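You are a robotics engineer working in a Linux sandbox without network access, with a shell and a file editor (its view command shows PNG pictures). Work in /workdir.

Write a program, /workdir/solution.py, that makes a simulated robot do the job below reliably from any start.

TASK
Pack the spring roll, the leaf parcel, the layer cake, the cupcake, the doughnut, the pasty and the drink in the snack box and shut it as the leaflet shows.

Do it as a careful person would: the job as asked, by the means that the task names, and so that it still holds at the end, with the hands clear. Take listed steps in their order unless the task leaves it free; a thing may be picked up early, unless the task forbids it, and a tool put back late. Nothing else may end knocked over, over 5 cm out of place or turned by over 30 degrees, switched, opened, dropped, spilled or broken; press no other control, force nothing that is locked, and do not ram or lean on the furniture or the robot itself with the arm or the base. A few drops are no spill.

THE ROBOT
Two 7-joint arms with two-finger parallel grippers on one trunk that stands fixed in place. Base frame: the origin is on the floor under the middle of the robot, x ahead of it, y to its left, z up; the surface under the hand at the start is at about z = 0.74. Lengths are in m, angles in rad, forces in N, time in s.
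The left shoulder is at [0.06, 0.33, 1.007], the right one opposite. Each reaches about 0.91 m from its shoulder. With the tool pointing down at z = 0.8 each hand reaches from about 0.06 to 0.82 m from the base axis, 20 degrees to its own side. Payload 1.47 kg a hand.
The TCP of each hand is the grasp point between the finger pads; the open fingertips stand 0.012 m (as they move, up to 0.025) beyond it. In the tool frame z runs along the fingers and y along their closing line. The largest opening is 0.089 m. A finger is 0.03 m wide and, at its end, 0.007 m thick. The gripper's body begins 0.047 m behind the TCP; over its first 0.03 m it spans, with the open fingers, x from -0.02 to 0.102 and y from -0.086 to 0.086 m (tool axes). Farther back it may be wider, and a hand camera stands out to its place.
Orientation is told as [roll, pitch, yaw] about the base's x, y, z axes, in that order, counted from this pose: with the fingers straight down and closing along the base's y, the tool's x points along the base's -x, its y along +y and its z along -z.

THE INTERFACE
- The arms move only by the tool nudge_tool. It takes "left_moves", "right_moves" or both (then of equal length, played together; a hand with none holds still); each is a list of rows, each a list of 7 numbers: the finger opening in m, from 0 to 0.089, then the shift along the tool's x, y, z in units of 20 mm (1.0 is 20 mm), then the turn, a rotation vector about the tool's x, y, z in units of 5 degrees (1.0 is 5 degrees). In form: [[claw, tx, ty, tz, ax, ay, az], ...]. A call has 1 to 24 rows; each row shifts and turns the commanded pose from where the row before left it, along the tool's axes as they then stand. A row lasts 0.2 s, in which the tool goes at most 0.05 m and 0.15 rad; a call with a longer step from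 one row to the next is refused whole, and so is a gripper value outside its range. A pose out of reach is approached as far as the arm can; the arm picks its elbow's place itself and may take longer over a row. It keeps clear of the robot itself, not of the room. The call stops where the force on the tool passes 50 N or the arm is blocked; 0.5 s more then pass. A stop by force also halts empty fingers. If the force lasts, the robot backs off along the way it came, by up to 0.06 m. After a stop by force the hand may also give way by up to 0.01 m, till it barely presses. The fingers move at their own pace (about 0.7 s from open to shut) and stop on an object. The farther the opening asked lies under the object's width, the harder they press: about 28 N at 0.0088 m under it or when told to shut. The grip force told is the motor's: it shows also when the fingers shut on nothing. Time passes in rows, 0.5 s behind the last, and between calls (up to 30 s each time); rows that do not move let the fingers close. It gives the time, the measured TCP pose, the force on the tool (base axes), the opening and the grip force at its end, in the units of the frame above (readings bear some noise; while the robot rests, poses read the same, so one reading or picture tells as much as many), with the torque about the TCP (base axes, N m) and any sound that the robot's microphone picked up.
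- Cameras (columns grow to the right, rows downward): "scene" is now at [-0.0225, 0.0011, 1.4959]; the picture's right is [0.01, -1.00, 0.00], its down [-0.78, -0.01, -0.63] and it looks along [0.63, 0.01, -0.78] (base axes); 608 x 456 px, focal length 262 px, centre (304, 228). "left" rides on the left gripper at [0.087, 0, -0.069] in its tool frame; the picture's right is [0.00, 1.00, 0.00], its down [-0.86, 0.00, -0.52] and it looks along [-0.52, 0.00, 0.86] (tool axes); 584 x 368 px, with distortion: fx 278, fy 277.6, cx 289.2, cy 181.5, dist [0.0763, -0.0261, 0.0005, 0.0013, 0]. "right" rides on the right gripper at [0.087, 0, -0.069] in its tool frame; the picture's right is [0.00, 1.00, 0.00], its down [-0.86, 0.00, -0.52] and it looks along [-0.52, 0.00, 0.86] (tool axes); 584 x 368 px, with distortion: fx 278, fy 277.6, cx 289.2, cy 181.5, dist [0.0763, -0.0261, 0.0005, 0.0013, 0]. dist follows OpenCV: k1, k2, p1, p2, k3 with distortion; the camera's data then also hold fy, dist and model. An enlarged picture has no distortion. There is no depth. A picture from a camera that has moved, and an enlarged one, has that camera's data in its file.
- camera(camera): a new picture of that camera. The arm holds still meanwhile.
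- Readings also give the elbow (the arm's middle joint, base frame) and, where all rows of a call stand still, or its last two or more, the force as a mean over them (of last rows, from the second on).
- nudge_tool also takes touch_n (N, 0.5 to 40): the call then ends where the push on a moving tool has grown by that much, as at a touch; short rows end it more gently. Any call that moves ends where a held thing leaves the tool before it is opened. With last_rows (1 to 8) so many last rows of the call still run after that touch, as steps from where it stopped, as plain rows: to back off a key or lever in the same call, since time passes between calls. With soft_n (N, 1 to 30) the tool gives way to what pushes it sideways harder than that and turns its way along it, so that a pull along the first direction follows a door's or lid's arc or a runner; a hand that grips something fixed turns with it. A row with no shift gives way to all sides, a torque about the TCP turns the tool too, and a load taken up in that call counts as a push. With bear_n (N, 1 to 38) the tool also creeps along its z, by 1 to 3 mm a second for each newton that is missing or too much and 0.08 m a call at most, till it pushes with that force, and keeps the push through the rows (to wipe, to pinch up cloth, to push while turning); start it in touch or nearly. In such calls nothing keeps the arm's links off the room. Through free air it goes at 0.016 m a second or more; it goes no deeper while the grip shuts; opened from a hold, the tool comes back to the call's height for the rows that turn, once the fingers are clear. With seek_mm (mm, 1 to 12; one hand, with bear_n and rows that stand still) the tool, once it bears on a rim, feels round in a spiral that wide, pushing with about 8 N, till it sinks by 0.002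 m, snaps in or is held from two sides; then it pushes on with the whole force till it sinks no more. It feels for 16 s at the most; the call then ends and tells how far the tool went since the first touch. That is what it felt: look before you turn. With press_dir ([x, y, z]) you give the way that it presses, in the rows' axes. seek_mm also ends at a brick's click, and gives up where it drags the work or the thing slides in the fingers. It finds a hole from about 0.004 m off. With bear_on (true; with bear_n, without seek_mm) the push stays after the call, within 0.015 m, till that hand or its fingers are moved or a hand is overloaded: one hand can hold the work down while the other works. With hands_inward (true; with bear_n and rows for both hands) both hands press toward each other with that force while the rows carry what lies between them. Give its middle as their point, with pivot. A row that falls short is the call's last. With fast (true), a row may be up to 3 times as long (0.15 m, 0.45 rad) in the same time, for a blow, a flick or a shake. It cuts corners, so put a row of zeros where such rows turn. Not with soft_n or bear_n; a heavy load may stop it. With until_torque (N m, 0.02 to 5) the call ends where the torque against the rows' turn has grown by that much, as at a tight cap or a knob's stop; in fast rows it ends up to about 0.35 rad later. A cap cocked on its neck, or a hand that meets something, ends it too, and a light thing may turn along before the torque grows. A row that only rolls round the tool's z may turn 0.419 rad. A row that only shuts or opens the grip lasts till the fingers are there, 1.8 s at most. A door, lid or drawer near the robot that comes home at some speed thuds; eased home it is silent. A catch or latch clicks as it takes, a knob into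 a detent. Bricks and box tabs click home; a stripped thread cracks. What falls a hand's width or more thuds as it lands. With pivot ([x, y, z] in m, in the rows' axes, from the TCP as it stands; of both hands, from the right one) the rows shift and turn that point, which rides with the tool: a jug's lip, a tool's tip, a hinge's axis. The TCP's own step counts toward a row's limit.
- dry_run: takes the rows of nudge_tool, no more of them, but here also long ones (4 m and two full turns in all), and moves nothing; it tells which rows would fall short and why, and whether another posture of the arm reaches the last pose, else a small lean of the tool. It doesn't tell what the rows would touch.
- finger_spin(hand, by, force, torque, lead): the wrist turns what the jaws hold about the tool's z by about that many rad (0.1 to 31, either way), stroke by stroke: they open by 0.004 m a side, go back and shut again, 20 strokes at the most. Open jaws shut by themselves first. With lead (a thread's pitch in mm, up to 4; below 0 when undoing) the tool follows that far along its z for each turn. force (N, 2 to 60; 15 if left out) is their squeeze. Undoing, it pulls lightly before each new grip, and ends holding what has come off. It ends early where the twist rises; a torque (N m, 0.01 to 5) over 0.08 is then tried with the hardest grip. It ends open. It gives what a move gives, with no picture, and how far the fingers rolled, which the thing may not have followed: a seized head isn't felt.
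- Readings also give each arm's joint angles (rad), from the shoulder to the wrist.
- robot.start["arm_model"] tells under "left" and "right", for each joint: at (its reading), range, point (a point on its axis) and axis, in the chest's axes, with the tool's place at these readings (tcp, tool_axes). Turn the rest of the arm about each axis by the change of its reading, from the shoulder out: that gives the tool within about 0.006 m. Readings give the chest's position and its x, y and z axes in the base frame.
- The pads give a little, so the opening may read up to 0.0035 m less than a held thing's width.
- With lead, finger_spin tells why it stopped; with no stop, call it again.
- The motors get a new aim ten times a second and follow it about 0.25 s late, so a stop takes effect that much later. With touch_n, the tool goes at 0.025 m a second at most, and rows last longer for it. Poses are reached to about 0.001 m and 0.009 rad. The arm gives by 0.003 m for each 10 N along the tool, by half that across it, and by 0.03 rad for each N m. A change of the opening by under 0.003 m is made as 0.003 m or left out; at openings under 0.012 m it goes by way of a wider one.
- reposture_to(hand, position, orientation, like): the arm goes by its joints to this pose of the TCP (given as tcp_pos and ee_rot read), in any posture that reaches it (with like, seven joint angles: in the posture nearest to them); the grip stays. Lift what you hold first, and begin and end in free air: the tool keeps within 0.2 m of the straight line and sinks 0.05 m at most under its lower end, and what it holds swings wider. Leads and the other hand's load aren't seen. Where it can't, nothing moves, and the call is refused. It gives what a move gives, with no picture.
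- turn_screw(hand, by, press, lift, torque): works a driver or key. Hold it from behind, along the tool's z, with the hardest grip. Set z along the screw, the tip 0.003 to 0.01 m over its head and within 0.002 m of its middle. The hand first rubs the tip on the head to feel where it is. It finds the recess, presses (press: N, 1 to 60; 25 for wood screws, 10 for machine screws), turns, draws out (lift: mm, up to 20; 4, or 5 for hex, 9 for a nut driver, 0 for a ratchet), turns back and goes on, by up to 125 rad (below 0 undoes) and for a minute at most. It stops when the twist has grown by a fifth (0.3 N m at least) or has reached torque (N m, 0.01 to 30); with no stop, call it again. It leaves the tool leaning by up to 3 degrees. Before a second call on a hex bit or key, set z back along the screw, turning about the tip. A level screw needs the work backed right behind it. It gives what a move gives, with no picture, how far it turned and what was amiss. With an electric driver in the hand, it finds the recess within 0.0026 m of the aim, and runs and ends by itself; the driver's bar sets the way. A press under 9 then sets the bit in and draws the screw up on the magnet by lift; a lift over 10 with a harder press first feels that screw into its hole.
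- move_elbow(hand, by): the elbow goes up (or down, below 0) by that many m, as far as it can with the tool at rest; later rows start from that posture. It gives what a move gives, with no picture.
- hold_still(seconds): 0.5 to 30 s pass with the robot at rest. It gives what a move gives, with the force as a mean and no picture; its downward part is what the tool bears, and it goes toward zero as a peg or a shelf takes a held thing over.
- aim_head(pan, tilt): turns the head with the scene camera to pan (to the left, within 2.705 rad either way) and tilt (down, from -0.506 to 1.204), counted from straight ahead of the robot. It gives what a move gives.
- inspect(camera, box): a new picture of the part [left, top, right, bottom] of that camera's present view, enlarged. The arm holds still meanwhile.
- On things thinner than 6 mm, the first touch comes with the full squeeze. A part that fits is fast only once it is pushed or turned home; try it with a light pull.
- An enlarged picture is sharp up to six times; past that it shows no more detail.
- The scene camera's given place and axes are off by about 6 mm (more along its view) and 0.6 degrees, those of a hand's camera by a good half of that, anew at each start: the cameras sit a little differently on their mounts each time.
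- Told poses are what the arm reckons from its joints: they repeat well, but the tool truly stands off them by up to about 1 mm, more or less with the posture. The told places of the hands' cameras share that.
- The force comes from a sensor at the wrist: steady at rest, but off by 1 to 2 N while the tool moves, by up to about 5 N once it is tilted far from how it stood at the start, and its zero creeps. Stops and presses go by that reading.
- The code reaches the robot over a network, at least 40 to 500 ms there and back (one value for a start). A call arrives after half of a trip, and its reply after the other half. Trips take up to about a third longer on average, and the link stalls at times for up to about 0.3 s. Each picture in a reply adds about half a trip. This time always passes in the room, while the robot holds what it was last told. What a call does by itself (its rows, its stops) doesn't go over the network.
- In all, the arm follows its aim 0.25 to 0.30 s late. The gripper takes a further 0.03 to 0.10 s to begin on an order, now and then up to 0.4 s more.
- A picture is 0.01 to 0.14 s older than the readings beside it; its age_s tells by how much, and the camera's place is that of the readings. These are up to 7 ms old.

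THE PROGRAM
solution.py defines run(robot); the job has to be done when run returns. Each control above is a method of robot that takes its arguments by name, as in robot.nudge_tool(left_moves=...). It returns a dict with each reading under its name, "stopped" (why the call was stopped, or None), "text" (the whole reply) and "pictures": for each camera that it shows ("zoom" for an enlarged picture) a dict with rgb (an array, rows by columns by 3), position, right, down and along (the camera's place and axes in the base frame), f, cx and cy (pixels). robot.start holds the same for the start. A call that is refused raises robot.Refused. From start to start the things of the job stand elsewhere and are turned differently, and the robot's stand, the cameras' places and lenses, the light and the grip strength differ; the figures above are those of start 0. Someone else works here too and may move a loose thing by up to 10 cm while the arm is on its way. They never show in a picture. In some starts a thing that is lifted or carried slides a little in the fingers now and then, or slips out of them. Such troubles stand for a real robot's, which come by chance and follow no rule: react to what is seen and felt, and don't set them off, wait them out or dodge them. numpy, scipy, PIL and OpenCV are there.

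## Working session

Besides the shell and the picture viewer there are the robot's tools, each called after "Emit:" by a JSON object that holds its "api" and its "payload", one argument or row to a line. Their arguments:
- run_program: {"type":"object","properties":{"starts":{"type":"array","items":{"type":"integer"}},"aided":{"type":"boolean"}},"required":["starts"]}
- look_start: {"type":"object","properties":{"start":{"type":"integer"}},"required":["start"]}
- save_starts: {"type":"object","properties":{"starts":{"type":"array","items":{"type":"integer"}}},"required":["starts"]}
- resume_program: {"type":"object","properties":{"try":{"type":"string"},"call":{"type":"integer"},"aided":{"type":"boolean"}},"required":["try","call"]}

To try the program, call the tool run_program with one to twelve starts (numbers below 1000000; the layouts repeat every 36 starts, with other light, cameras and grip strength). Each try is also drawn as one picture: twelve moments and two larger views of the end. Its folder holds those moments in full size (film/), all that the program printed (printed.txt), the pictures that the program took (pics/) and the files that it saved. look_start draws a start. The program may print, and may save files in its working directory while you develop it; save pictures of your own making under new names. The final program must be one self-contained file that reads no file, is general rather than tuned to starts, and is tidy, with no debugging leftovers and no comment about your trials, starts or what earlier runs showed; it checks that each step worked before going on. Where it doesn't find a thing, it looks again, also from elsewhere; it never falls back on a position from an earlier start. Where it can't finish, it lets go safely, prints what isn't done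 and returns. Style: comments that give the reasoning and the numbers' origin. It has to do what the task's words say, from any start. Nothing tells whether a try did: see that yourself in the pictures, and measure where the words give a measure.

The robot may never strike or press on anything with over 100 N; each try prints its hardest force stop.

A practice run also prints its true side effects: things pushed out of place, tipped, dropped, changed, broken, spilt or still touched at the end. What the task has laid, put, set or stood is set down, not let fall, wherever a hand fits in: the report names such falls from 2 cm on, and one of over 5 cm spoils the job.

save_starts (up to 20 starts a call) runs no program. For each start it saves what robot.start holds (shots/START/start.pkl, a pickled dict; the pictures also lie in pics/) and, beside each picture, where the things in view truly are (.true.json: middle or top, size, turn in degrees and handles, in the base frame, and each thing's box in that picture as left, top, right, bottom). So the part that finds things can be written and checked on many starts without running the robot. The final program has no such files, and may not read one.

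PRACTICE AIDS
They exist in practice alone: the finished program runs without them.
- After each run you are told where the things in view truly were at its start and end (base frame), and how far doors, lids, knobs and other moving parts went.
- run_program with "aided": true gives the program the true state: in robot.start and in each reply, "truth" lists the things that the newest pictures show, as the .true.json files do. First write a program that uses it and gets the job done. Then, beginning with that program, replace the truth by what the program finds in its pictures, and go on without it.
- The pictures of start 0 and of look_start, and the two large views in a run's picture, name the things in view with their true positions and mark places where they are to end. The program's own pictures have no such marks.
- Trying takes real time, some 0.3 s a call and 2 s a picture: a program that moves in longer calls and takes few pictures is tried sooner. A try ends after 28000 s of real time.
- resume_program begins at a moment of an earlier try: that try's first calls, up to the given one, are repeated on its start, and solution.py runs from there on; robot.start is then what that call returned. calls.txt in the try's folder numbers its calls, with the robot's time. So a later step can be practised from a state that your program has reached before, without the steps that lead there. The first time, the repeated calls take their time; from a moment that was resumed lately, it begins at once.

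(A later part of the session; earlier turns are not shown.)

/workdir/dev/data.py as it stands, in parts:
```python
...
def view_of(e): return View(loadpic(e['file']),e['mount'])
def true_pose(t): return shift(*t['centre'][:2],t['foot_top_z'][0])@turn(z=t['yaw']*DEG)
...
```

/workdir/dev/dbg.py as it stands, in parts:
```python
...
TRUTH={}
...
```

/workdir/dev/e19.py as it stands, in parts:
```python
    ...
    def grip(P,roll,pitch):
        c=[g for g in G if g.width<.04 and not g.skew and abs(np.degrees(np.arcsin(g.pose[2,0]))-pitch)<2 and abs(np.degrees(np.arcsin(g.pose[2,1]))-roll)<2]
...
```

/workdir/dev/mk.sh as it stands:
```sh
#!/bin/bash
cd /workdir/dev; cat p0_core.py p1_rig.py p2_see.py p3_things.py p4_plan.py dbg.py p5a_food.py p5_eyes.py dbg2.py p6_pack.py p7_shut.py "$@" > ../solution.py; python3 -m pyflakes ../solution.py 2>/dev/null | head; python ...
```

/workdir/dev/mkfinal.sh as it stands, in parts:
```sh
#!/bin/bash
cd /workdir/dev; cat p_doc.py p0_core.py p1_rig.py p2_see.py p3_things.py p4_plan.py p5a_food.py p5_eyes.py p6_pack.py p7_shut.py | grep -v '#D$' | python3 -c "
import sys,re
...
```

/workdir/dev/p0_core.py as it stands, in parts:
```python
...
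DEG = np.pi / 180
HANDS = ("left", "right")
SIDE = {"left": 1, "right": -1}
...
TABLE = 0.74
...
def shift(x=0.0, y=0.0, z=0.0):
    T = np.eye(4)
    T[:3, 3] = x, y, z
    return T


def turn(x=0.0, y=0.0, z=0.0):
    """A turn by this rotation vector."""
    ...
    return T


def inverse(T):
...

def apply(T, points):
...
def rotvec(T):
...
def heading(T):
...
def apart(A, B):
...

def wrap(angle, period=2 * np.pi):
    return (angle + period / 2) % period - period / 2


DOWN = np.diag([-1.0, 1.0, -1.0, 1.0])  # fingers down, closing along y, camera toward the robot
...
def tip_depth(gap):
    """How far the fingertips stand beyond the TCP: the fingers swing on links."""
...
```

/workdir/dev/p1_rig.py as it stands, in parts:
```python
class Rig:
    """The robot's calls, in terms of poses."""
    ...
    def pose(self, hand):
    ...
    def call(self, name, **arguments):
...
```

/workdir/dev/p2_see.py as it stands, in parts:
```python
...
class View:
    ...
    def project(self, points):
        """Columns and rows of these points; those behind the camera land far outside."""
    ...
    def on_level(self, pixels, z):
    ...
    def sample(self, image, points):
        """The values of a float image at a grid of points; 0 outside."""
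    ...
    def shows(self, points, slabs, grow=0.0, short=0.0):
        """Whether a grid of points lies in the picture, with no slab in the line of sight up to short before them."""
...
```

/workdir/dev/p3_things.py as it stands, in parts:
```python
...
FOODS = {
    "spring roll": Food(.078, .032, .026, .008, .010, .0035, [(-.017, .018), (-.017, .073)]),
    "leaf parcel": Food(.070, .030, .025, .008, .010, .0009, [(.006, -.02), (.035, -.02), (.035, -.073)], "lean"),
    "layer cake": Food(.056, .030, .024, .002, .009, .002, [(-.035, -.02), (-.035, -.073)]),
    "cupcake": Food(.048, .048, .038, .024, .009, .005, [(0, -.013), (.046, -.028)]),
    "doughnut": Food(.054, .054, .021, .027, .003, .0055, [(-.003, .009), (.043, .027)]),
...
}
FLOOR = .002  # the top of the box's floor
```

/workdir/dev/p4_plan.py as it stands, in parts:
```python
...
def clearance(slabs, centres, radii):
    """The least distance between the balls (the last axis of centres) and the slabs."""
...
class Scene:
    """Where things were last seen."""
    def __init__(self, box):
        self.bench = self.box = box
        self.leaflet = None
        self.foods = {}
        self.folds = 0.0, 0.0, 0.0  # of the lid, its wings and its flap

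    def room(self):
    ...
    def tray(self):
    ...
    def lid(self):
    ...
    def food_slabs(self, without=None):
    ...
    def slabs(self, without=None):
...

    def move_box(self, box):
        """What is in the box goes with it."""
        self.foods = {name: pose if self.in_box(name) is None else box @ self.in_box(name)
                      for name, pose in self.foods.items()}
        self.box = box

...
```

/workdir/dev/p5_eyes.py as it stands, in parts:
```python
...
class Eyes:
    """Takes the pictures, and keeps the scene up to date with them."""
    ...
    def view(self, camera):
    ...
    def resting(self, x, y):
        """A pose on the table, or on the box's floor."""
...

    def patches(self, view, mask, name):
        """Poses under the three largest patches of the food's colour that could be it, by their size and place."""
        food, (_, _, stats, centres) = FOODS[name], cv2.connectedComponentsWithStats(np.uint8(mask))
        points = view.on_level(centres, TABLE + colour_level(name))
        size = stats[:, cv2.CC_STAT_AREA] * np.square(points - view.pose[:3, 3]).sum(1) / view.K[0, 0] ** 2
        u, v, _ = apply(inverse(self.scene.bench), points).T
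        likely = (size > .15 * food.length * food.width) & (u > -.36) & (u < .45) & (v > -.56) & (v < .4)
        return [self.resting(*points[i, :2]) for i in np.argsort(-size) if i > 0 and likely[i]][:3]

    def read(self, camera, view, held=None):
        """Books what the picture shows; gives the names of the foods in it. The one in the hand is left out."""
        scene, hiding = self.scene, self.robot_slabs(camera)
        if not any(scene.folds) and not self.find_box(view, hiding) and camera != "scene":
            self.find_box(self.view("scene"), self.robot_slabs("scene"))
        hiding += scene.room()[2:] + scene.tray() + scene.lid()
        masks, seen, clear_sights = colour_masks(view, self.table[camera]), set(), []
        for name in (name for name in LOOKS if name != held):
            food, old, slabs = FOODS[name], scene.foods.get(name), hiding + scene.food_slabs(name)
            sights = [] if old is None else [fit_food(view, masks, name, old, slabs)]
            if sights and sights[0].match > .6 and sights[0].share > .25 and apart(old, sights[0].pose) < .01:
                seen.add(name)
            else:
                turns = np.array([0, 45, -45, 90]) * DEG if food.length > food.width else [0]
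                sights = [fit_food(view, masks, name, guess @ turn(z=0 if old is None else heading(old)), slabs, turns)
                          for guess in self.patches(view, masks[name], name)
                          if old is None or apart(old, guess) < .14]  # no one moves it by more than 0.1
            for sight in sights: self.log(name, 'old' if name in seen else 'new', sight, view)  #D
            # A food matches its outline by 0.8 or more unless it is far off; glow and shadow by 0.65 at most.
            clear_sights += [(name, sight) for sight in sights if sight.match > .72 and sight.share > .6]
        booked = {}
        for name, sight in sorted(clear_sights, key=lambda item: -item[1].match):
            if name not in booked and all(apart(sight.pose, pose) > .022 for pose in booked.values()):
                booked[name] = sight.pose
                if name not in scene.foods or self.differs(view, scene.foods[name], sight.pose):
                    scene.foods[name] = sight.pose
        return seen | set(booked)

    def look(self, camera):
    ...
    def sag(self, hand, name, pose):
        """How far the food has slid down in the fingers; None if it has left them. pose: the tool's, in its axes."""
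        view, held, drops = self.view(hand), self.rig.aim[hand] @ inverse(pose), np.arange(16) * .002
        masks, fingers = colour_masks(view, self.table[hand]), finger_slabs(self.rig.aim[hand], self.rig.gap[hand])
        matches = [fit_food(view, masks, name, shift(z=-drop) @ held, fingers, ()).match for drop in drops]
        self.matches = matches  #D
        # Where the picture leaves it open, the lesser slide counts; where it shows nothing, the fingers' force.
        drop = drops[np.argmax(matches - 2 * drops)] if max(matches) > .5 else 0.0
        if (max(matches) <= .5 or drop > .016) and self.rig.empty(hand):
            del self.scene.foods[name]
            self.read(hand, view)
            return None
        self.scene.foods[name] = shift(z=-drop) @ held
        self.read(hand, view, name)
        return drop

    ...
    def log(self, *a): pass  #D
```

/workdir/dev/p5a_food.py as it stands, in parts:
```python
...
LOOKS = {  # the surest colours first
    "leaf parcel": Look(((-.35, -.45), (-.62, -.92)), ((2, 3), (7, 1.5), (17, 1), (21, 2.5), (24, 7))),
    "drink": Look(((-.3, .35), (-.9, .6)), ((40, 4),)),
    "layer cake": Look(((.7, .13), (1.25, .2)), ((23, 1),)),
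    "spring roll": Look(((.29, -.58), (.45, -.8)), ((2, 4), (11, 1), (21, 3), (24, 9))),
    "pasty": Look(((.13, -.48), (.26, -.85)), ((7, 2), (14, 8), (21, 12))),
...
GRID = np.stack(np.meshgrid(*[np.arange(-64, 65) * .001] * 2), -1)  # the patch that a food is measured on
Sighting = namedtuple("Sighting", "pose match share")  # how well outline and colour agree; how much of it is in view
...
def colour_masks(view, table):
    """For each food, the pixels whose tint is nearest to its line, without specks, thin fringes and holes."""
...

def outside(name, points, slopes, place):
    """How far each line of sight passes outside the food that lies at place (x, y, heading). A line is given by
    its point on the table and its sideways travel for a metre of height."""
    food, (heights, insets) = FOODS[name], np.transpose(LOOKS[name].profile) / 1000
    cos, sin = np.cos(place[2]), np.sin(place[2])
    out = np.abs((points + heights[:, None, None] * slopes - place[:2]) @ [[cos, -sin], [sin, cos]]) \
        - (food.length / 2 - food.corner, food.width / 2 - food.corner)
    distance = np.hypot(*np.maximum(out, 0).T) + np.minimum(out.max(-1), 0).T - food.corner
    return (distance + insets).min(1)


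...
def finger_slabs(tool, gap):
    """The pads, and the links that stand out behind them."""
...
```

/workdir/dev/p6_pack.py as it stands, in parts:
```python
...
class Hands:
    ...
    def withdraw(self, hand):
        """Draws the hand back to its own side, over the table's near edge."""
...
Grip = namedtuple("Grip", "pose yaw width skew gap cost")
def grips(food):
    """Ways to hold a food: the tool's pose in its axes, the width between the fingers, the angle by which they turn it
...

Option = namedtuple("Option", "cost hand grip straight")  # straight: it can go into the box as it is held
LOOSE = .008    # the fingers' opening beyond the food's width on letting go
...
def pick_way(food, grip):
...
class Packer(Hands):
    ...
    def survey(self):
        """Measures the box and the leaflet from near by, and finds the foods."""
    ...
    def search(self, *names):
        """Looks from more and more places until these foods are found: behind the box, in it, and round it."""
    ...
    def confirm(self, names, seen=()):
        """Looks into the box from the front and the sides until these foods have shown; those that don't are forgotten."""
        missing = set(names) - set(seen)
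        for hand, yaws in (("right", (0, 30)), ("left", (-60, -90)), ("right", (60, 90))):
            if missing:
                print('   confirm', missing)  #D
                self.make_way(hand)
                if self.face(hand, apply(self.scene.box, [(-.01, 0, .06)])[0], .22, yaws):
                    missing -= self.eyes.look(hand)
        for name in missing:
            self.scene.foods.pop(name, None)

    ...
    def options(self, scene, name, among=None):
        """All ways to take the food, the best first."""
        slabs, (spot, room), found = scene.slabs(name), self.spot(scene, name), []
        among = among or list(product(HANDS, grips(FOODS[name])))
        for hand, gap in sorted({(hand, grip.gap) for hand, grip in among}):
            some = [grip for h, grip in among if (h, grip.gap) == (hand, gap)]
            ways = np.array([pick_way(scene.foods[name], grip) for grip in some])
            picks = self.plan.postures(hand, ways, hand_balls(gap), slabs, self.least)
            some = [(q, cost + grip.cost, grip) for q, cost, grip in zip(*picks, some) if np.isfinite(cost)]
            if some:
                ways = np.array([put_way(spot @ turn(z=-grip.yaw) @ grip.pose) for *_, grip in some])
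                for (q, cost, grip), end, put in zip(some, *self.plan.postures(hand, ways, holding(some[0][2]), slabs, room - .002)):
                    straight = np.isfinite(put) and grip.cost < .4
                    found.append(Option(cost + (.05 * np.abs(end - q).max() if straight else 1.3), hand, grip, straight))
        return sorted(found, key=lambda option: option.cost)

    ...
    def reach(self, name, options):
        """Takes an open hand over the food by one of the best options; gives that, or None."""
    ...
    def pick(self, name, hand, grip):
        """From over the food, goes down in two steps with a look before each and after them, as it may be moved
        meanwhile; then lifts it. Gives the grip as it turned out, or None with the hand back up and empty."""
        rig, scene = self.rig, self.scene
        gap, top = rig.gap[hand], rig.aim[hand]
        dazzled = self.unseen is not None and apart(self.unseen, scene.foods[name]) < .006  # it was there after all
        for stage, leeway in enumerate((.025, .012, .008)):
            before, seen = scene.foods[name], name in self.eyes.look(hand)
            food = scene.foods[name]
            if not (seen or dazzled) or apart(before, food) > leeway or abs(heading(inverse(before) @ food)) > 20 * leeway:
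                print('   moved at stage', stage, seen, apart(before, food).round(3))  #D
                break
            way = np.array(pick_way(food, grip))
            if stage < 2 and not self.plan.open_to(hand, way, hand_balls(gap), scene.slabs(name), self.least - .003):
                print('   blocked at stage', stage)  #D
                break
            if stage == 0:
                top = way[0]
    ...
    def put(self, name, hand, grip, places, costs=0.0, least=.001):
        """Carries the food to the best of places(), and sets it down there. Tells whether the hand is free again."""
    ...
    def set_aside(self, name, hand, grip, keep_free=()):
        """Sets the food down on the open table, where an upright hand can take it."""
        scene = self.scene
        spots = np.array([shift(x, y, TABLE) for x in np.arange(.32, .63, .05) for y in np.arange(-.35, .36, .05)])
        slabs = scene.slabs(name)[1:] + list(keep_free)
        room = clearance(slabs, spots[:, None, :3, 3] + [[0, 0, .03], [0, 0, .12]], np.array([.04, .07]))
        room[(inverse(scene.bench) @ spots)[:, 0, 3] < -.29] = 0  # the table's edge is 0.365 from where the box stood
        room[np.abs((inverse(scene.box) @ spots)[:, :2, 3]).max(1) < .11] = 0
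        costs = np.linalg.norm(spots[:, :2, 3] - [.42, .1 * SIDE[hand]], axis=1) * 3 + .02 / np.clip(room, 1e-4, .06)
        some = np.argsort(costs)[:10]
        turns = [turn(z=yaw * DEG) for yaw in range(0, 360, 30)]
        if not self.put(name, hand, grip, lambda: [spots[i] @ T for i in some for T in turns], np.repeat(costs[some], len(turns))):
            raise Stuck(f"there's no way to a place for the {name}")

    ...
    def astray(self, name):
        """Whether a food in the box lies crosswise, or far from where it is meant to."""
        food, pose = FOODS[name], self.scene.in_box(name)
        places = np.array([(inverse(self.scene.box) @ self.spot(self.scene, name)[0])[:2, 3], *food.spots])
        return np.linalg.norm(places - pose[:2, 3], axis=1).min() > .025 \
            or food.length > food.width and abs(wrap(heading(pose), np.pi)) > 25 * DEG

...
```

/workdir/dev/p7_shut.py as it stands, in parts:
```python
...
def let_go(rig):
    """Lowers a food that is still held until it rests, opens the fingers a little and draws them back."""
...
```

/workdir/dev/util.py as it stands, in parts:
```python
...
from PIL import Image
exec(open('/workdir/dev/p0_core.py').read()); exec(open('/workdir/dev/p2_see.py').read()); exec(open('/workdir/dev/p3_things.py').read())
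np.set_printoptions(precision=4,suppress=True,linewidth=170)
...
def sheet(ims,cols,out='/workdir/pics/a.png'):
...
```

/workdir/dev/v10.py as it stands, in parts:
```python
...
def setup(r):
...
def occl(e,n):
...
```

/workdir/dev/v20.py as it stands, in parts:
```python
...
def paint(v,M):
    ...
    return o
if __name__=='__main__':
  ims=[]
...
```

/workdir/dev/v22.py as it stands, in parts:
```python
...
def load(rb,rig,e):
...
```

View /workdir/pics/a.png

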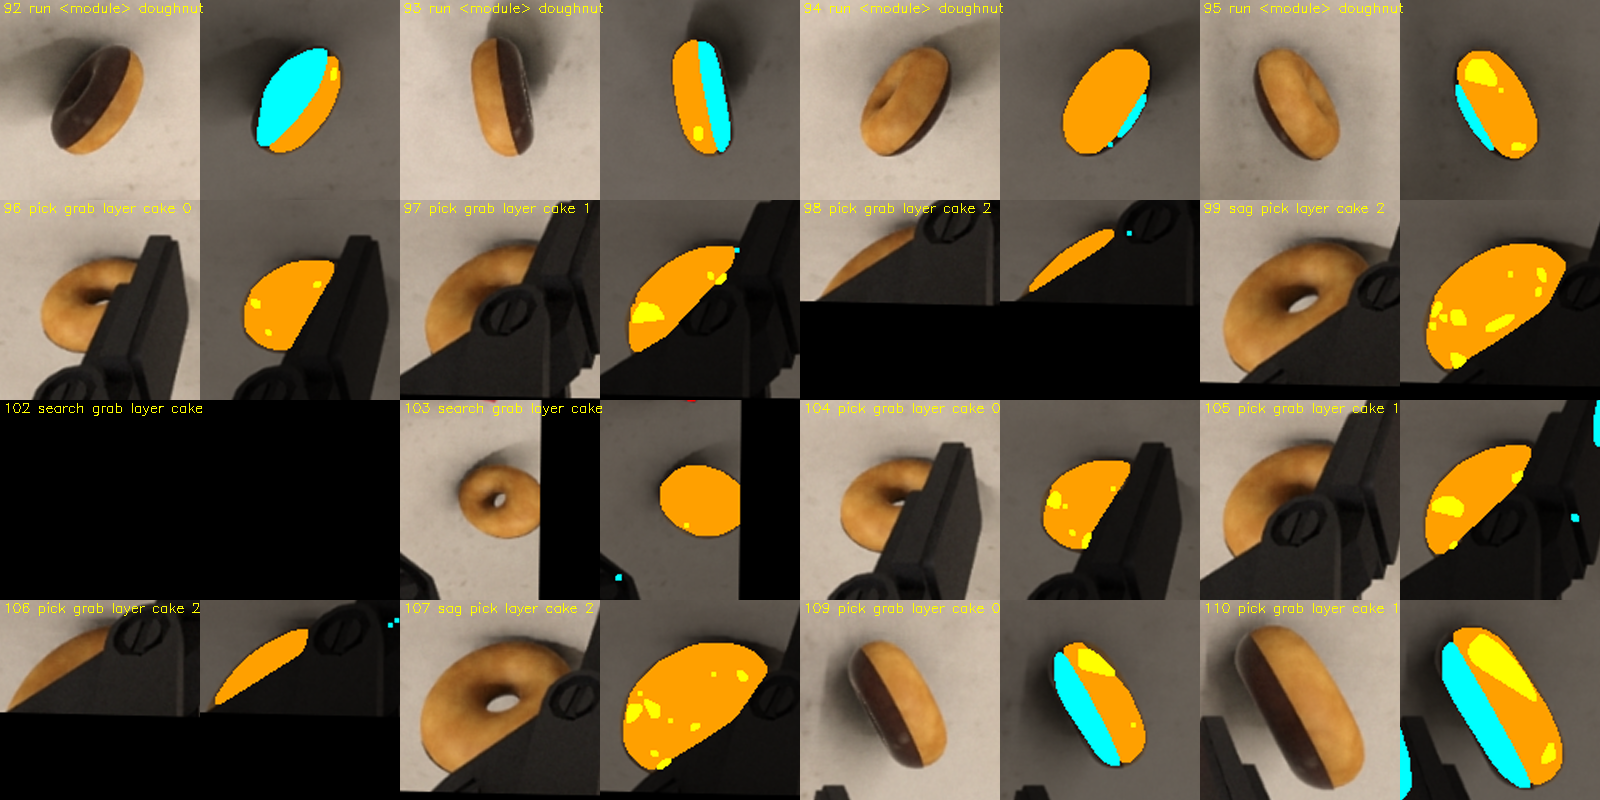

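```bash
cd /workdir/dev; mkdir -p bak1; cp p*.py bak1/; python3 - <<'E'
s=open('p5a_food.py').read()
s=s[:s.index('def outside(')]+'''def colour_hull(name, pose):
    """Points round the part of a food at this pose that has the colour."""
    food, angles = FOODS[name], (np.arange(32) + .5) * np.pi / 16
    out = np.c_[np.cos(angles), np.sin(angles)]
    core = np.sign(out) * (food.length / 2 - food.corner, food.width / 2 - food.corner)
    points = np.concatenate([np.c_[core + (food.corner - inset) * out, np.full(len(out), height)]
                             for height, inset in np.divide(LOOKS[name].profile, 1000)])
    if upside_down(pose):
        points[:, 2] = food.height - points[:, 2]
    return apply(pose, points)


def colour_of(masks, name, pose):
    """Only the doughnut is told when it is upside down: its dough has the colours of the roll and the pasty."""
    return np.maximum(masks["spring roll"], masks["pasty"]) if upside_down(pose) else masks[name]


def outside(points, corners):
    """How far the points lie outside the convex figure round the corners."""
    figure = corners[cv2.convexHull(np.float32(corners), returnPoints=False)[:, 0]]
    normals = (np.roll(figure, -1, 0) - figure)[:, ::-1] * [1, -1]
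    return ((points @ normals.T - (figure * normals).sum(1)) / np.linalg.norm(normals, axis=1)).max(-1)


def fit_food(view, masks, name, guess, slabs, headings=(0,)):
    """Lays the food's outline on the rim of its colour, near the pose guess. Where the rim runs along something
    that may hide the food, it isn't used; what the rest leaves open stays as guessed. headings: the turns
    from the guess to begin at; with none, the guess is only judged."""
    hull, mask = colour_hull(name, guess), colour_of(masks, name, guess)
    middle = hull.mean(0)
    patch, eye = middle + np.dstack([GRID, np.zeros(GRID.shape[:2])]), view.pose[:3, 3] - middle
    clear = view.shows(patch, slabs, grow=.002)
    colour = np.uint8(view.sample(mask, patch) > .5)
    if name == "drink":  # a lamp mirrored in its foil may cut the blue in two, by a stripe a centimetre wide
        colour = cv2.morphologyEx(colour, cv2.MORPH_CLOSE, np.ones((17, 17)))
    count, blobs, stats, _ = cv2.connectedComponentsWithStats(colour & clear)
    if count < 2:
        return Sighting(guess, 0, 0)
    colour = blobs == 1 + stats[1:, cv2.CC_STAT_AREA].argmax()
    clear &= colour | (view.sample(sum(masks.values()) - mask, patch) < .1)
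    rim = colour & (cv2.erode(np.uint8(colour), None) == 0) & (cv2.erode(np.uint8(clear), np.ones((5, 5)), borderValue=0) > 0)

    def move(place):
        return shift(*place[:2]) @ turn(z=place[2])

    def figure(place):
        """The hull as the camera sees it against the patch."""
        rays = apply(move(place), hull - middle) - eye
        return eye[:2] - rays[:, :2] * eye[2] / np.minimum(rays[:, 2:], -1e-3)

    def errors(place, start):
        return np.r_[outside(GRID[rim], figure(place)), (place - start) * [.2, .2, .005]] / .001

    starts = [np.r_[GRID[colour].mean(0) * (len(headings) > 1), angle] for angle in headings]
    fits = [least_squares(errors, start, args=[start], loss="soft_l1", x_scale=[1, 1, 30], xtol=1e-3, max_nfev=20)
            for start in starts]
    place = min(fits, key=lambda fit: fit.cost).x if fits else np.zeros(3)
    shape = outside(GRID, figure(place)) < 0
    return Sighting(shift(*middle) @ move(place) @ shift(*-middle) @ guess,
                    (shape & colour).sum() / max(((shape & clear) | colour).sum(), 1), (shape & clear).sum() / max(shape.sum(), 1))
'''
open('p5a_food.py','w').write(s)
s=open('p0_core.py').read()
s=s.replace('''def wrap(''','''def upright(T):
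    return T[2, 2] > .9


def upside_down(T):
    return T[2, 2] < -.9


def wrap(''',1); open('p0_core.py','w').write(s)
E
cat util.py | head -20
cat > v28.py <<'E'
from v20 import *
OLD=dict(globals()); exec(open('bak1/p5a_food.py').read(),OLD)
rng=np.random.default_rng(0); R={n:[] for n in FOODS}; T=[0,0]
for r in ['053_start60','054_start66','054_start70','053_start59']:
    E,W=setup(r)
    for i,e in enumerate(E[:75]):
        v=view_of(e); M=colour_masks(v,W[e['camera']])
        for n in FOODS:
            if n not in e['seen'] or e['truth'][n]['tilt']>3: continue
            P=true_pose(e['truth'][n]); G=P@shift(*rng.uniform(-.004,.004,2))@turn(z=rng.uniform(-.1,.1)); row=[]
            for k,f in enumerate((OLD['fit_food'],fit_food)):
                t0=time.time(); s=f(v,M,n,G,occl(e,n)); T[k]+=time.time()-t0
                row+=[s.match,s.share,np.linalg.norm(s.pose[:2,3]-P[:2,3])*1e3,abs(wrap(heading(s.pose)-heading(P),np.pi))/DEG]
            R[n].append(row+[apart(v.pose,P)])
for n,a in R.items():
    a=np.array(a); o=(a[:,0]>.72)&(a[:,1]>.6); w=(a[:,4]>.72)&(a[:,5]>.6); b=o&w&(a[:,8]<.3)
    print(n,len(a),o.sum(),w.sum(),'old',a[b,:4].mean(0).round(2),a[b,2].max().round(1),'new',a[b,4:8].mean(0).round(2),a[b,6].max().round(1))
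print(T)
E
time python3 v28.py
```

```text
import json,pickle,sys,time,glob,os
from PIL import Image
exec(open('/workdir/dev/p0_core.py').read()); exec(open('/workdir/dev/p2_see.py').read()); exec(open('/workdir/dev/p3_things.py').read())
np.set_printoptions(precision=4,suppress=True,linewidth=170)
def loadpic(f):
    p=json.load(open(f[:-4]+'.json')); p['rgb']=np.array(Image.open(f).convert('RGB')); return p
def truth_of(s):
    th={}
    for c in ['scene','left','right']:
        for t in json.load(open(f'/workdir/shots/{s}/pics/000_{c}.true.json'))['things']: th[t['name']]=t
    return th
def draw(im,view,pieces,pose,col,z=1):
    e=view.project(apply(pose,pieces.reshape(-1,3))).reshape(-1,2,2)
    for a,b in e:
        if np.abs(np.r_[a,b]).max()<3000: cv2.line(im,tuple((((a+.5)*z-.5)*16).astype(int)),tuple(((((a+b)/2+.5)*z-.5)*16).astype(int)),col,1,cv2.LINE_AA,4)
def sheet(ims,cols,out='/workdir/pics/a.png'):
    h=max(i.shape[0] for i in ims); w=max(i.shape[1] for i in ims); S=np.zeros((h*((len(ims)+cols-1)//cols),w*cols,3),np.uint8)
    for k,i in enumerate(ims): S[k//cols*h:k//cols*h+i.shape[0],k%cols*w:k%cols*w+i.shape[1]]=i
    Image.fromarray(S).save(out)Traceback (most recent call last):
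  File "/workdir/dev/v28.py", line 12, in <module>
    t0=time.time(); s=f(v,M,n,G,occl(e,n)); T[k]+=time.time()-t0
                                ~~~~^^^^^
  File "/workdir/dev/v10.py", line 12, in occl
    c=e['camera']; return sc.tray()+sc.lid()+sc.food_slabs(n)+(finger_slabs(e['aim'][c],e['gap'][c]) if c!='scene' else [])
                                                               ^^^^^^^^^^^^
NameError: name 'finger_slabs' is not defined

real	0m1.468s
user	0m1.439s
sys	0m0.125s
```

```bash
cd /workdir/dev; grep -n "def finger_slabs" *.py bak1/*.py; sed -i 's/^OLD=dict(globals())/import v10; v10.finger_slabs=finger_slabs\nOLD=dict(globals())/' v28.py; time python3 v28.py
```

```text
bak1/p5a_food.py:97:def finger_slabs(tool, gap):Traceback (most recent call last):
  File "/workdir/dev/v28.py", line 2, in <module>
    import v10; v10.finger_slabs=finger_slabs
                                 ^^^^^^^^^^^^
NameError: name 'finger_slabs' is not defined

real	0m0.535s
user	0m0.654s
sys	0m0.035s
```

```bash
cd /workdir/dev; (echo; echo; sed -n '97,$p' bak1/p5a_food.py) >> p5a_food.py; sed -i '/^import v10/d' v28.py; time python3 v28.py
```

```text
spring roll 280 108 108 old [0.9  0.97 1.91 1.12] 4.7 new [0.9  0.97 1.92 1.22] 4.7
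leaf parcel 259 87 87 old [0.92 0.87 2.08 0.88] 10.4 new [0.93 0.87 2.12 0.88] 4.5
layer cake 211 89 89 old [0.89 0.94 2.06 1.05] 16.1 new [0.89 0.94 2.08 1.09] 15.7
cupcake 280 72 72 old [0.89 0.94 2.36 2.96] 7.6 new [0.9  0.94 2.4  8.35] 7.5
doughnut 279 58 59 old [0.95 0.94 2.15 2.79] 7.2 new [0.95 0.94 2.14 4.21] 7.3
pasty 232 65 65 old [0.85 0.95 2.82 1.88] 7.0 new [0.85 0.95 2.97 2.2 ] 7.6
drink 280 69 69 old [0.94 0.98 1.34 2.45] 3.8 new [0.93 0.98 1.37 3.2 ] 3.9
[77.29331183433533, 78.47921419143677]
real	2m59.627s
user	2m57.778s
sys	0m2.395s
```

```bash
cd /workdir/dev; python3 - <<'E'
def sub(f,a,b,n=1):
    s=open(f).read(); assert s.count(a)==n,(f,a,s.count(a)); open(f,'w').write(s.replace(a,b))
sub('p3_things.py','''FLOOR = .002''','''# How else a food may lie after a fall, where that changes its looks: (degrees rolled about x, its foot's height).
TOPPLED = {"layer cake": [(90, .015)], "cupcake": [(75, .018)], "doughnut": [(90, .027), (180, .021)], "drink": [(81, .021)]}
FLOOR = .002''')
open('p3_things.py','a').write('''

def rests(name):
    """The poses in which the food lies on a level with its middle over the origin, the upright one first."""
    return [shift(0, FOODS[name].height / 2 * np.sin(roll * DEG), foot) @ turn(x=roll * DEG)
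            for roll, foot in [(0, 0), *TOPPLED.get(name, [])]]
''')
sub('p5a_food.py','''        return np.r_[outside(GRID[rim], figure(place)), (place - start) * [.2, .2, .005]] / .001
''','''        return np.r_[outside(GRID[rim], figure(place)), (place - start) * [.2, .2, 1 if looks_round(name, guess) else .005]] / .001
''')
sub('p5a_food.py','''def outside(''','''def looks_round(name, pose):
    return FOODS[name].length == FOODS[name].width and (upright(pose) or upside_down(pose))


def outside(''')
sub('p4_plan.py','''        self.foods = {}
''','''        self.foods = {}
        self.lost = set()  # foods that have been out of sight or out of the fingers, and may have toppled
''')
sub('p4_plan.py','''    def move_box(self, box):''','''    def forget(self, name):
        self.foods.pop(name, None)
        self.lost.add(name)

    def move_box(self, box):''')
sub('p5_eyes.py','del self.scene.foods[name]','self.scene.forget(name)')
sub('p6_pack.py','self.scene.foods.pop(name, None)','self.scene.forget(name)')
sub('p6_pack.py','scene.foods.pop(name, None)','scene.forget(name)')
s=open('p5_eyes.py').read()
a=s.index('    def patches('); b=s.index('    def read(')
s=s[:a]+'''    def patches(self, view, masks, name, rest):
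        """Poses under the three largest patches of the food's colour that could be it, by their size and place."""
        food, (_, _, stats, centres) = FOODS[name], cv2.connectedComponentsWithStats(np.uint8(colour_of(masks, name, rest)))
        points = view.on_level(centres, TABLE + colour_hull(name, rest)[:, 2].mean())
        size = stats[:, cv2.CC_STAT_AREA] * np.square(points - view.pose[:3, 3]).sum(1) / view.K[0, 0] ** 2
        u, v, _ = apply(inverse(self.scene.bench), points).T
        likely = (size > .15 * food.length * food.width) & (u > -.36) & (u < .45) & (v > -.56) & (v < .4)
        return [self.resting(*points[i, :2]) for i in np.argsort(-size) if i > 0 and likely[i]][:3]

    def seek(self, view, masks, name, slabs):
        """Sightings of the food on each patch of its colour, in each way that it may lie."""
        old = self.scene.foods.get(name)
        for rest in rests(name)[:None if name in self.scene.lost else 1]:
            level = upright(rest) or upside_down(rest)
            turns = [0] if looks_round(name, rest) else np.array([0, 45, -45, 90] if level else [0, 35, -35, 70, -70]) * DEG
            for place in self.patches(view, masks, name, rest):
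                if old is not None and apart(old, place) > .14:  # no one moves it by more than 0.1
                    continue
                x, y, _ = (view.pose - place)[:3, 3]
                yaw = np.arctan2(x, -y) if not level else 0 if old is None else heading(old)
                sight = fit_food(view, masks, name, place @ turn(z=yaw) @ rest, slabs, turns)
                # On its side it only shows its colour toward its top; and where both fit, upright is likelier.
                if level or (inverse(sight.pose) @ view.pose)[2, 3] > FOODS[name].height + .2 * apart(place, view.pose):
                    yield sight._replace(match=sight.match - .06 * (not upright(rest)))

'''+s[b:]
a=s.index('                turns = np.array([0, 45, -45, 90]) * DEG if food'); b=s.index("            for sight in sights: self.log")
s=s[:a]+'                sights = list(self.seek(view, masks, name, slabs))\n'+s[b:]
s=s.replace('food, old, slabs = FOODS[name], scene.foods.get(name), hiding','old, slabs = scene.foods.get(name), hiding')
open('p5_eyes.py','w').write(s)
sub('p6_pack.py','''Option = namedtuple(''','''def righting_grips(food, pose):
    """Ways to hold a toppled food, by the ends of the line that it has rolled about. pitch counts from the food's own
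    top: up to 52 degrees the hand can then set it upright, and from farther round at least on its side."""
    yaws = range(0, 360, 30) if upside_down(pose) else [90]
    for yaw, pitch, about in product(yaws, (32, 42, 52, 70, 90, 135), (180, 0)):
        T = shift(z=(food.tips + food.height) / 2) @ turn(z=yaw * DEG) @ turn(y=pitch * DEG) @ turn(z=about * DEG) @ DOWN
        cost = .5 + abs(pitch - 42) / 40 + 2 * (pitch > 52) + .5 * (about == 0)  # else the camera looks from low down
        yield Grip(T @ shift(z=.005 - tip_depth(food.length)), yaw * DEG, food.length, 0, min(food.length + .022, .089), cost)


Option = namedtuple(''')
sub('p6_pack.py','''        among = among or list(product(HANDS, grips(FOODS[name])))
''','''        food, pose = FOODS[name], scene.foods[name]
        among = among or list(product(HANDS, grips(food) if upright(pose) else righting_grips(food, pose)))
''')
sub('p6_pack.py','ways = np.array([pick_way(scene.foods[name], grip) for grip in some])','ways = np.array([pick_way(pose, grip) for grip in some])')
sub('p6_pack.py','abs(heading(inverse(before) @ food)) > 20 * leeway','np.linalg.norm(rotvec(inverse(before) @ food)) > 20 * leeway')
sub('p6_pack.py','''        turns = [turn(z=yaw * DEG) for yaw in range(0, 360, 30)]
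        if not self.put(name, hand, grip, lambda: [spots[i] @ T for i in some for T in turns], np.repeat(costs[some], len(turns))):
''','''        toppled = not upright(scene.foods[name])
        lying = rests(name)[:2 if toppled else 1]  # on its side again, if it can't be righted in one go
        choices = list(product(some, range(0, 360, 30), lying))
        places = [spots[i] @ turn(z=yaw * DEG) @ rest @ turn(z=np.pi / 2 - grip.yaw) for i, yaw, rest in choices]
        costs = np.array([costs[i] + 6 * (not upright(rest)) for i, _, rest in choices])
        # In righting, a pad's corner may meet the table some mm before the food does.
        if not self.put(name, hand, grip, lambda: places, costs, -.006 if toppled else .001):
''')
sub('p6_pack.py','''lies crosswise, or far''','''lies toppled, crosswise, or far''')
sub('p6_pack.py','''.min() > .025 \\
''','''.min() > .025 or not upright(pose) \\
''')
E
grep -n "colour_level" p*.py; python3 - <<'E'
s=open('/workdir/dev/p5a_food.py').read()
print('colour_level' in s)
E
cat > e25.py <<'E'

def topple(P,name,rest,h):
    rig,sc,eyes=P.rig,P.scene,P.eyes; food=FOODS[name]
    for _ in range(3):
        P.search(name)
        G=[g for g in righting_grips(food,np.diag([1,-1,-1,1.]) if food.length==food.width else np.eye(4)) if g.cost<1.3]
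        G=[g._replace(pose=shift(z=.004*(name in('doughnut','layer cake')))@g.pose) for g in G]
        o=P.reach(name,P.options(sc,name,list(product(HANDS,G))))
        if o is None: print('no reach'); return
        g=P.pick(name,o.hand,o.grip)
        if g: break
    h=o.hand
    spots=np.array([shift(x,y,TABLE) for x in np.arange(.40,.6,.04) for y in np.arange(-.35,.36,.04) if y*SIDE[h]>-.1])
    room=clearance(sc.slabs(name)[1:],spots[:,None,:3,3]+[[0,0,.03]],np.array([.03])); s=spots[room.argmax()]
    pl=[s@turn(z=y*DEG)@rest@turn(z=np.pi/2-g.yaw) for y in range(0,360,30)]
    print('put',P.put(name,h,g,lambda:pl,least=-.004)); rig.call('hold_still',seconds=3); eyes.look(h)
    print(name,TRUTH.get(name),'booked',sc.foods[name][:3,3].round(3) if name in sc.foods else None)
    sc.forget(name); P.withdraw(h)
def right(P,name):
    rig,sc,eyes=P.rig,P.scene,P.eyes
    for _ in range(4):
        P.search(name)
        if name not in sc.foods: print('not found'); return
        T=sc.foods[name]; t=TRUTH[name]
        print(' found t%d'%rig.now['t'],'tilt %.0f/%s'%(np.arccos(np.clip(T[2,2],-1,1))/DEG,t['tilt']),'err',((apply(T,[(0,0,FOODS[name].height/2)])[0]-t['centre'])*1e3).round())
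        if upright(T): return
        o=P.reach(name,P.options(sc,name))
        if o is None: print('no reach'); return
        print(' grip',o.hand,round(o.cost,1),o.grip.cost)
        g=P.pick(name,o.hand,o.grip)
        if g: P.set_aside(name,o.hand,g)
def run(robot):
    rig=Rig(robot); eyes=Eyes(rig); sc=eyes.scene; P=Packer(rig,eyes); P.survey()
    for name in ('drink','cupcake','doughnut','layer cake'):
        try: topple(P,name,rests(name)[1],'left'); right(P,name)
        except Stuck as e: print(e); let_go(rig)
E
./mk.sh e25.py
```

```text
False
```

Emit:
{"api": "run_program", "payload": {
  "starts": [65],
  "aided": true
}}

```text
start 65: the program ran to its end; ended at 395 s after 250 calls; force stops 0; side effects: none; picture: runs/057_start65/film.png
truly, at the start (base frame, m): spring roll middle [0.539, -0.289, 0.753], turned 93.0 degrees; snack box inside top [0.559, 0.01, 0.742], turned -90.0 degrees; leaf parcel middle [0.503, -0.134, 0.752], turned -159.0 degrees; layer cake middle [0.623, -0.161, 0.752], turned 157.0 degrees; cupcake middle [0.514, 0.241, 0.759], turned -55.0 degrees; drink middle [0.736, 0.299, 0.76], turned -63.0 degrees; snack box middle [0.555, 0.01, 0.741], turned -90.0 degrees; snack box tuck flap middle [0.629, 0.01, 0.988], turned to 0.0 degrees (shut 90.0, open 0.0); snack box left lid wing middle [0.628, 0.135, 0.886], turned to 0.0 degrees (shut 90.0, open 0.0); snack box right lid wing middle [0.629, -0.114, 0.886], turned to 0.0 degrees (shut 90.0, open 0.0); snack box left wall top middle [0.555, 0.114, 0.811], turned to 90.0 degrees (shut 90.0, open 0.0); snack box right wall top middle [0.555, -0.094, 0.811], turned to 90.0 degrees (shut 90.0, open 0.0); snack box left front ear middle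 [0.515, 0.114, 0.774], turned to 89.6 degrees (shut 90.0, open 0.0); snack box lid middle [0.629, 0.01, 0.883], turned to 0.0 degrees (shut 90.0, open 0.0); snack box left outer wall middle [0.555, 0.116, 0.776], turned to 89.6 degrees (shut 90.0, open 0.0); snack box left inner wall middle [0.555, 0.111, 0.776], turned to 90.0 degrees (shut 90.0, open 0.0)
truly, at the end (base frame, m): spring roll middle [0.539, -0.289, 0.753], turned 93.0 degrees; snack box inside top [0.559, 0.01, 0.742], turned -90.0 degrees; leaf parcel middle [0.503, -0.134, 0.752], turned -159.0 degrees; layer cake middle [0.623, -0.161, 0.752], turned 157.0 degrees; cupcake middle [0.517, 0.251, 0.762], turned -37.0 degrees; doughnut middle [0.4, 0.291, 0.766], turned 30.0 degrees; pasty middle [0.706, -0.038, 0.75], turned -128.0 degrees; drink middle [0.369, 0.148, 0.76], turned 177.0 degrees; snack box middle [0.555, 0.01, 0.741], turned -90.0 degrees; snack box right lid wing middle [0.629, -0.114, 0.886], turned to 0.0 degrees (shut 90.0, open 0.0); snack box tuck flap middle [0.629, 0.01, 0.988], turned to 0.0 degrees (shut 90.0, open 0.0); snack box lid middle [0.629, 0.01, 0.883], turned to 0.0 degrees (shut 90.0, open 0.0); snack box back wall middle [0.628, 0.01, 0.776], turned to 90.0 degrees (shut 90.0, open 0.0); snack box right wall top middle [0.555, -0.094, 0.811], turned to 90.0 degrees (shut 90.0, open 0.0); snack box left lid wing middle [0.628, 0.135, 0.886], turned to 0.0 degrees (shut 90.0, open 0.0); snack box right inner wall middle [0.555, -0.091, 0.776], turned to 90.0 degrees (shut 90.0, open 0.0)
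truly, parts that move: snack box tuck flap turns from 90 (shut) to 0 (open) degrees: 0 at the start, 0 to 0 on the way, 0 at the end; snack box left lid wing turns from 90 (shut) to 0 (open) degrees: 0 at the start, 0 to 0 on the way, 0 at the end; snack box right lid wing turns from 90 (shut) to 0 (open) degrees: 0 at the start, 0 to 0 on the way, 0 at the end; snack box left wall top turns from 90 (shut) to 0 (open) degrees: 90 at the start, 90 to 90 on the way, 90 at the end; snack box right wall top turns from 90 (shut) to 0 (open) degrees: 90 at the start, 90 to 90 on the way, 90 at the end; snack box left front ear turns from 90 (shut) to 0 (open) degrees: 89.6 at the start, 89.6 to 89.6 on the way, 89.6 at the end; snack box lid turns from 90 (shut) to 0 (open) degrees: 0 at the start, 0 to 0 on the way, 0 at the end; snack box left outer wall turns from 90 (shut) to 0 (open) degrees: 89.6 at the start, 89.6 to 89.6 on the way, 89.6 at the end
leaflet [ 0.198 -0.349] 0.6 0.35
   moved at stage 2 False 0.0
put True
drink {'name': 'drink', 'centre': [0.4, 0.29, 0.763], 'size': [0.055, 0.055, 0.04], 'yaw': -174.0, 'tilt': 79, 'foot_top_z': [0.723, 0.803]} booked [0.4   0.31  0.761]
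 found t98 tilt 81/79 err [ 1. -5.  1.]
 grip left 2.4 0.5
   moved at stage 1 False 0.0
 found t109 tilt 81/79 err [0. 0. 1.]
 grip left 2.4 0.5
 found t150 tilt 0/0 err [-0. -1.  0.]
   moved at stage 2 False 0.0
   on lifting 0.008
   gap 42.1 w 42.0 2.6 2.5
put True
cupcake {'name': 'cupcake', 'centre': [0.517, 0.251, 0.762], 'size': [0.048, 0.048, 0.038], 'yaw': -37.0, 'tilt': 76, 'foot_top_z': [0.726, 0.799]} booked [0.513 0.233 0.758]
 found t294 tilt 0/76 err [ 4.  5. -3.]
   moved at stage 2 False 0.0
   moved at stage 2 False 0.0
put True
doughnut {'name': 'doughnut', 'centre': [0.4, 0.291, 0.766], 'size': [0.054, 0.054, 0.021], 'yaw': 30.0, 'tilt': 90, 'foot_top_z': [0.735, 0.798]} booked [0.393 0.298 0.767]
 found t394 tilt 90/90 err [ 242. -448.    1.]
no reach
no reach
 found t394 tilt 0/0 err [ 2. -3. -0.]
```

```bash
cd /workdir/dev; cat > v29.py <<'E'
from v20 import *
import types
def true3(n,t):
    return t
def mk(e,W):
    ey=Eyes.__new__(Eyes); S=e['scene']; sc=ey.scene=Scene(S['box']); sc.bench=S['bench']; sc.leaflet=S['leaflet']; sc.foods=dict(S['foods']); return ey
if __name__=='__main__':
  r,n=sys.argv[1:3]; E,W=setup(r); ims=[]
  for i,e in enumerate(E):
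    t=e['truth'].get(n)
    if t and t['tilt']>20 and n in e['seen'] and len(ims)<24 and e['now']['t']>float(sys.argv[3]):
        v=view_of(e); M=colour_masks(v,W[e['camera']]); x,y=v.project(np.array([t['centre']]))[0]
        if not(0<x<v.rgb.shape[1] and 0<y<v.rgb.shape[0]): continue
        ey=mk(e,W); sc=ey.scene; sc.forget(n); c=e['camera']
        S=list(ey.seek(v,M,n,sc.room()[2:]+sc.tray()+sc.lid()+sc.food_slabs()+(finger_slabs(e['aim'][c],e['gap'][c]) if c!='scene' else [])))
        k=min(8*apart(v.pose,shift(*t['centre'])),6)
        A=np.array([[k,0,100-k*x],[0,k,100-k*y]]); im=np.hstack([cv2.warpAffine(k_,A,(200,200),flags=cv2.INTER_CUBIC) for k_ in (v.rgb,paint(v,M))]); cv2.putText(im,'%d %s'%(i,e['tag']),(3,12),0,.45,(255,255,0))
        for j,s in enumerate(sorted(S,key=lambda s:-s.match)[:4]):
            cv2.putText(im,'%.0f m%.2f s%.2f e%.0f'%(np.arccos(np.clip(s.pose[2,2],-1,1))/DEG,s.match,s.share,np.linalg.norm(apply(s.pose,[(0,0,FOODS[n].height/2)])[0]-t['centre'])*1e3),(203,150+14*j),0,.45,(255,255,255))
        ims.append(im)
  print(len(ims)); sheet(ims[:16],4)
E
python3 v29.py 057_start65 cupcake 0; cp ../pics/a.png ../pics/b.png; python3 v29.py 057_start65 doughnut 0;  python3 - <<'E'
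import pickle
L=pickle.load(open('/workdir/runs/057_start65/log.pkl','rb'))
print([(i,e['tag'][:12],e['camera'][0]) for i,e in enumerate(L)][-6:])
E
```

```text
7
4
[(64, 'sag put doug', 'l'), (65, 'put topple d', 'l'), (66, 'topple run d', 'l'), (67, 'search right', 's'), (68, 'search right', 'l'), (69, 'search right', 'r')]
```

View /workdir/pics/b.png

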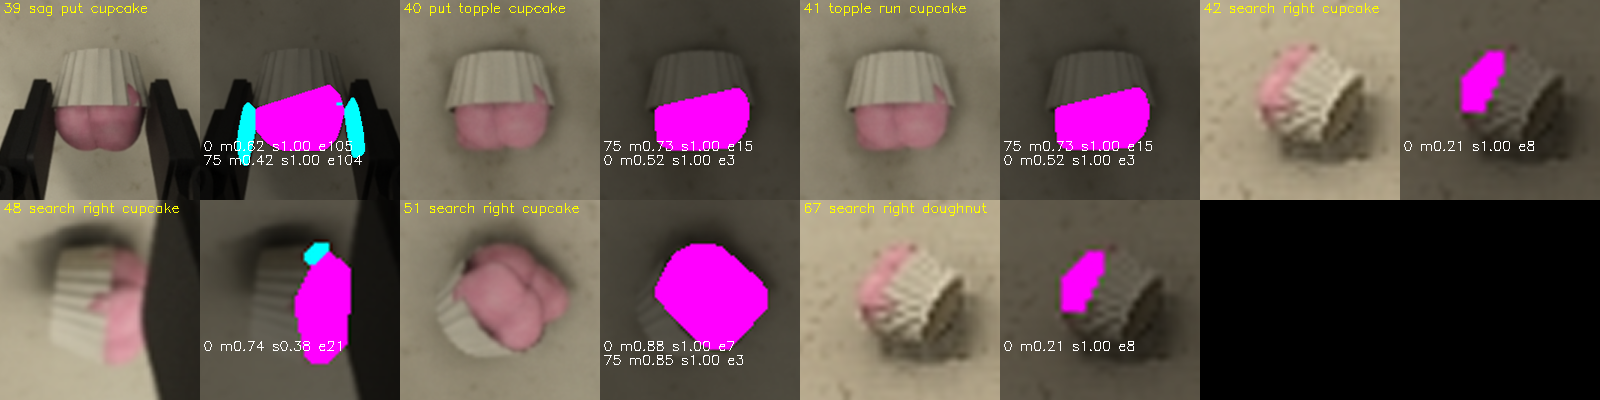

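View /workdir/pics/a.png

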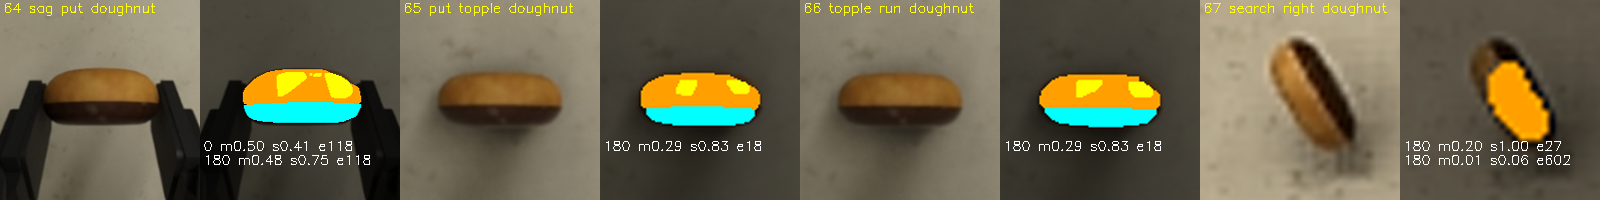

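```bash
cd /workdir/dev; cat > v30.py <<'E'
from v29 import *
ims=[]
for r in sys.argv[1:]:
  E,W=setup(r)
  for i,e in enumerate(E):
    if e['tag'].startswith('pick') and e['tag'][-1] in '012':
        n=' '.join(e['tag'].split()[2:-1]); c=e['camera']
        if n not in e['scene']['foods'] or (i and E[i-1]['tag']==e['tag']): continue
        v=view_of(e); M=colour_masks(v,W[c]); sc=mk(e,W).scene; P=sc.foods[n]
        s=fit_food(v,M,n,P,sc.room()[2:]+sc.tray()+sc.lid()+sc.food_slabs(n)+finger_slabs(e['aim'][c],e['gap'][c]))
        if s.match>.62 and s.share>.27 and apart(P,s.pose)<.01: continue
        o=paint(v,M); H=v.project(colour_hull(n,P)); cv2.polylines(o,[cv2.convexHull(np.int32(H))],True,(255,255,255))
        im=np.hstack([v.rgb[:,120:460],o[:,120:460]]); im=cv2.resize(im,None,fx=.58,fy=.58,interpolation=cv2.INTER_AREA)
        cv2.putText(im,'%s:%d %s m%.2f s%.2f d%.0f'%(r[-2:],i,e['tag'][5:],s.match,s.share,apart(P,s.pose)*1e3),(3,12),0,.45,(255,255,0)); ims.append(im)
print(len(ims)); sheet(ims[:16],4)
E
python3 v30.py 057_start65 054_start65 054_start66
```

```text
15
```

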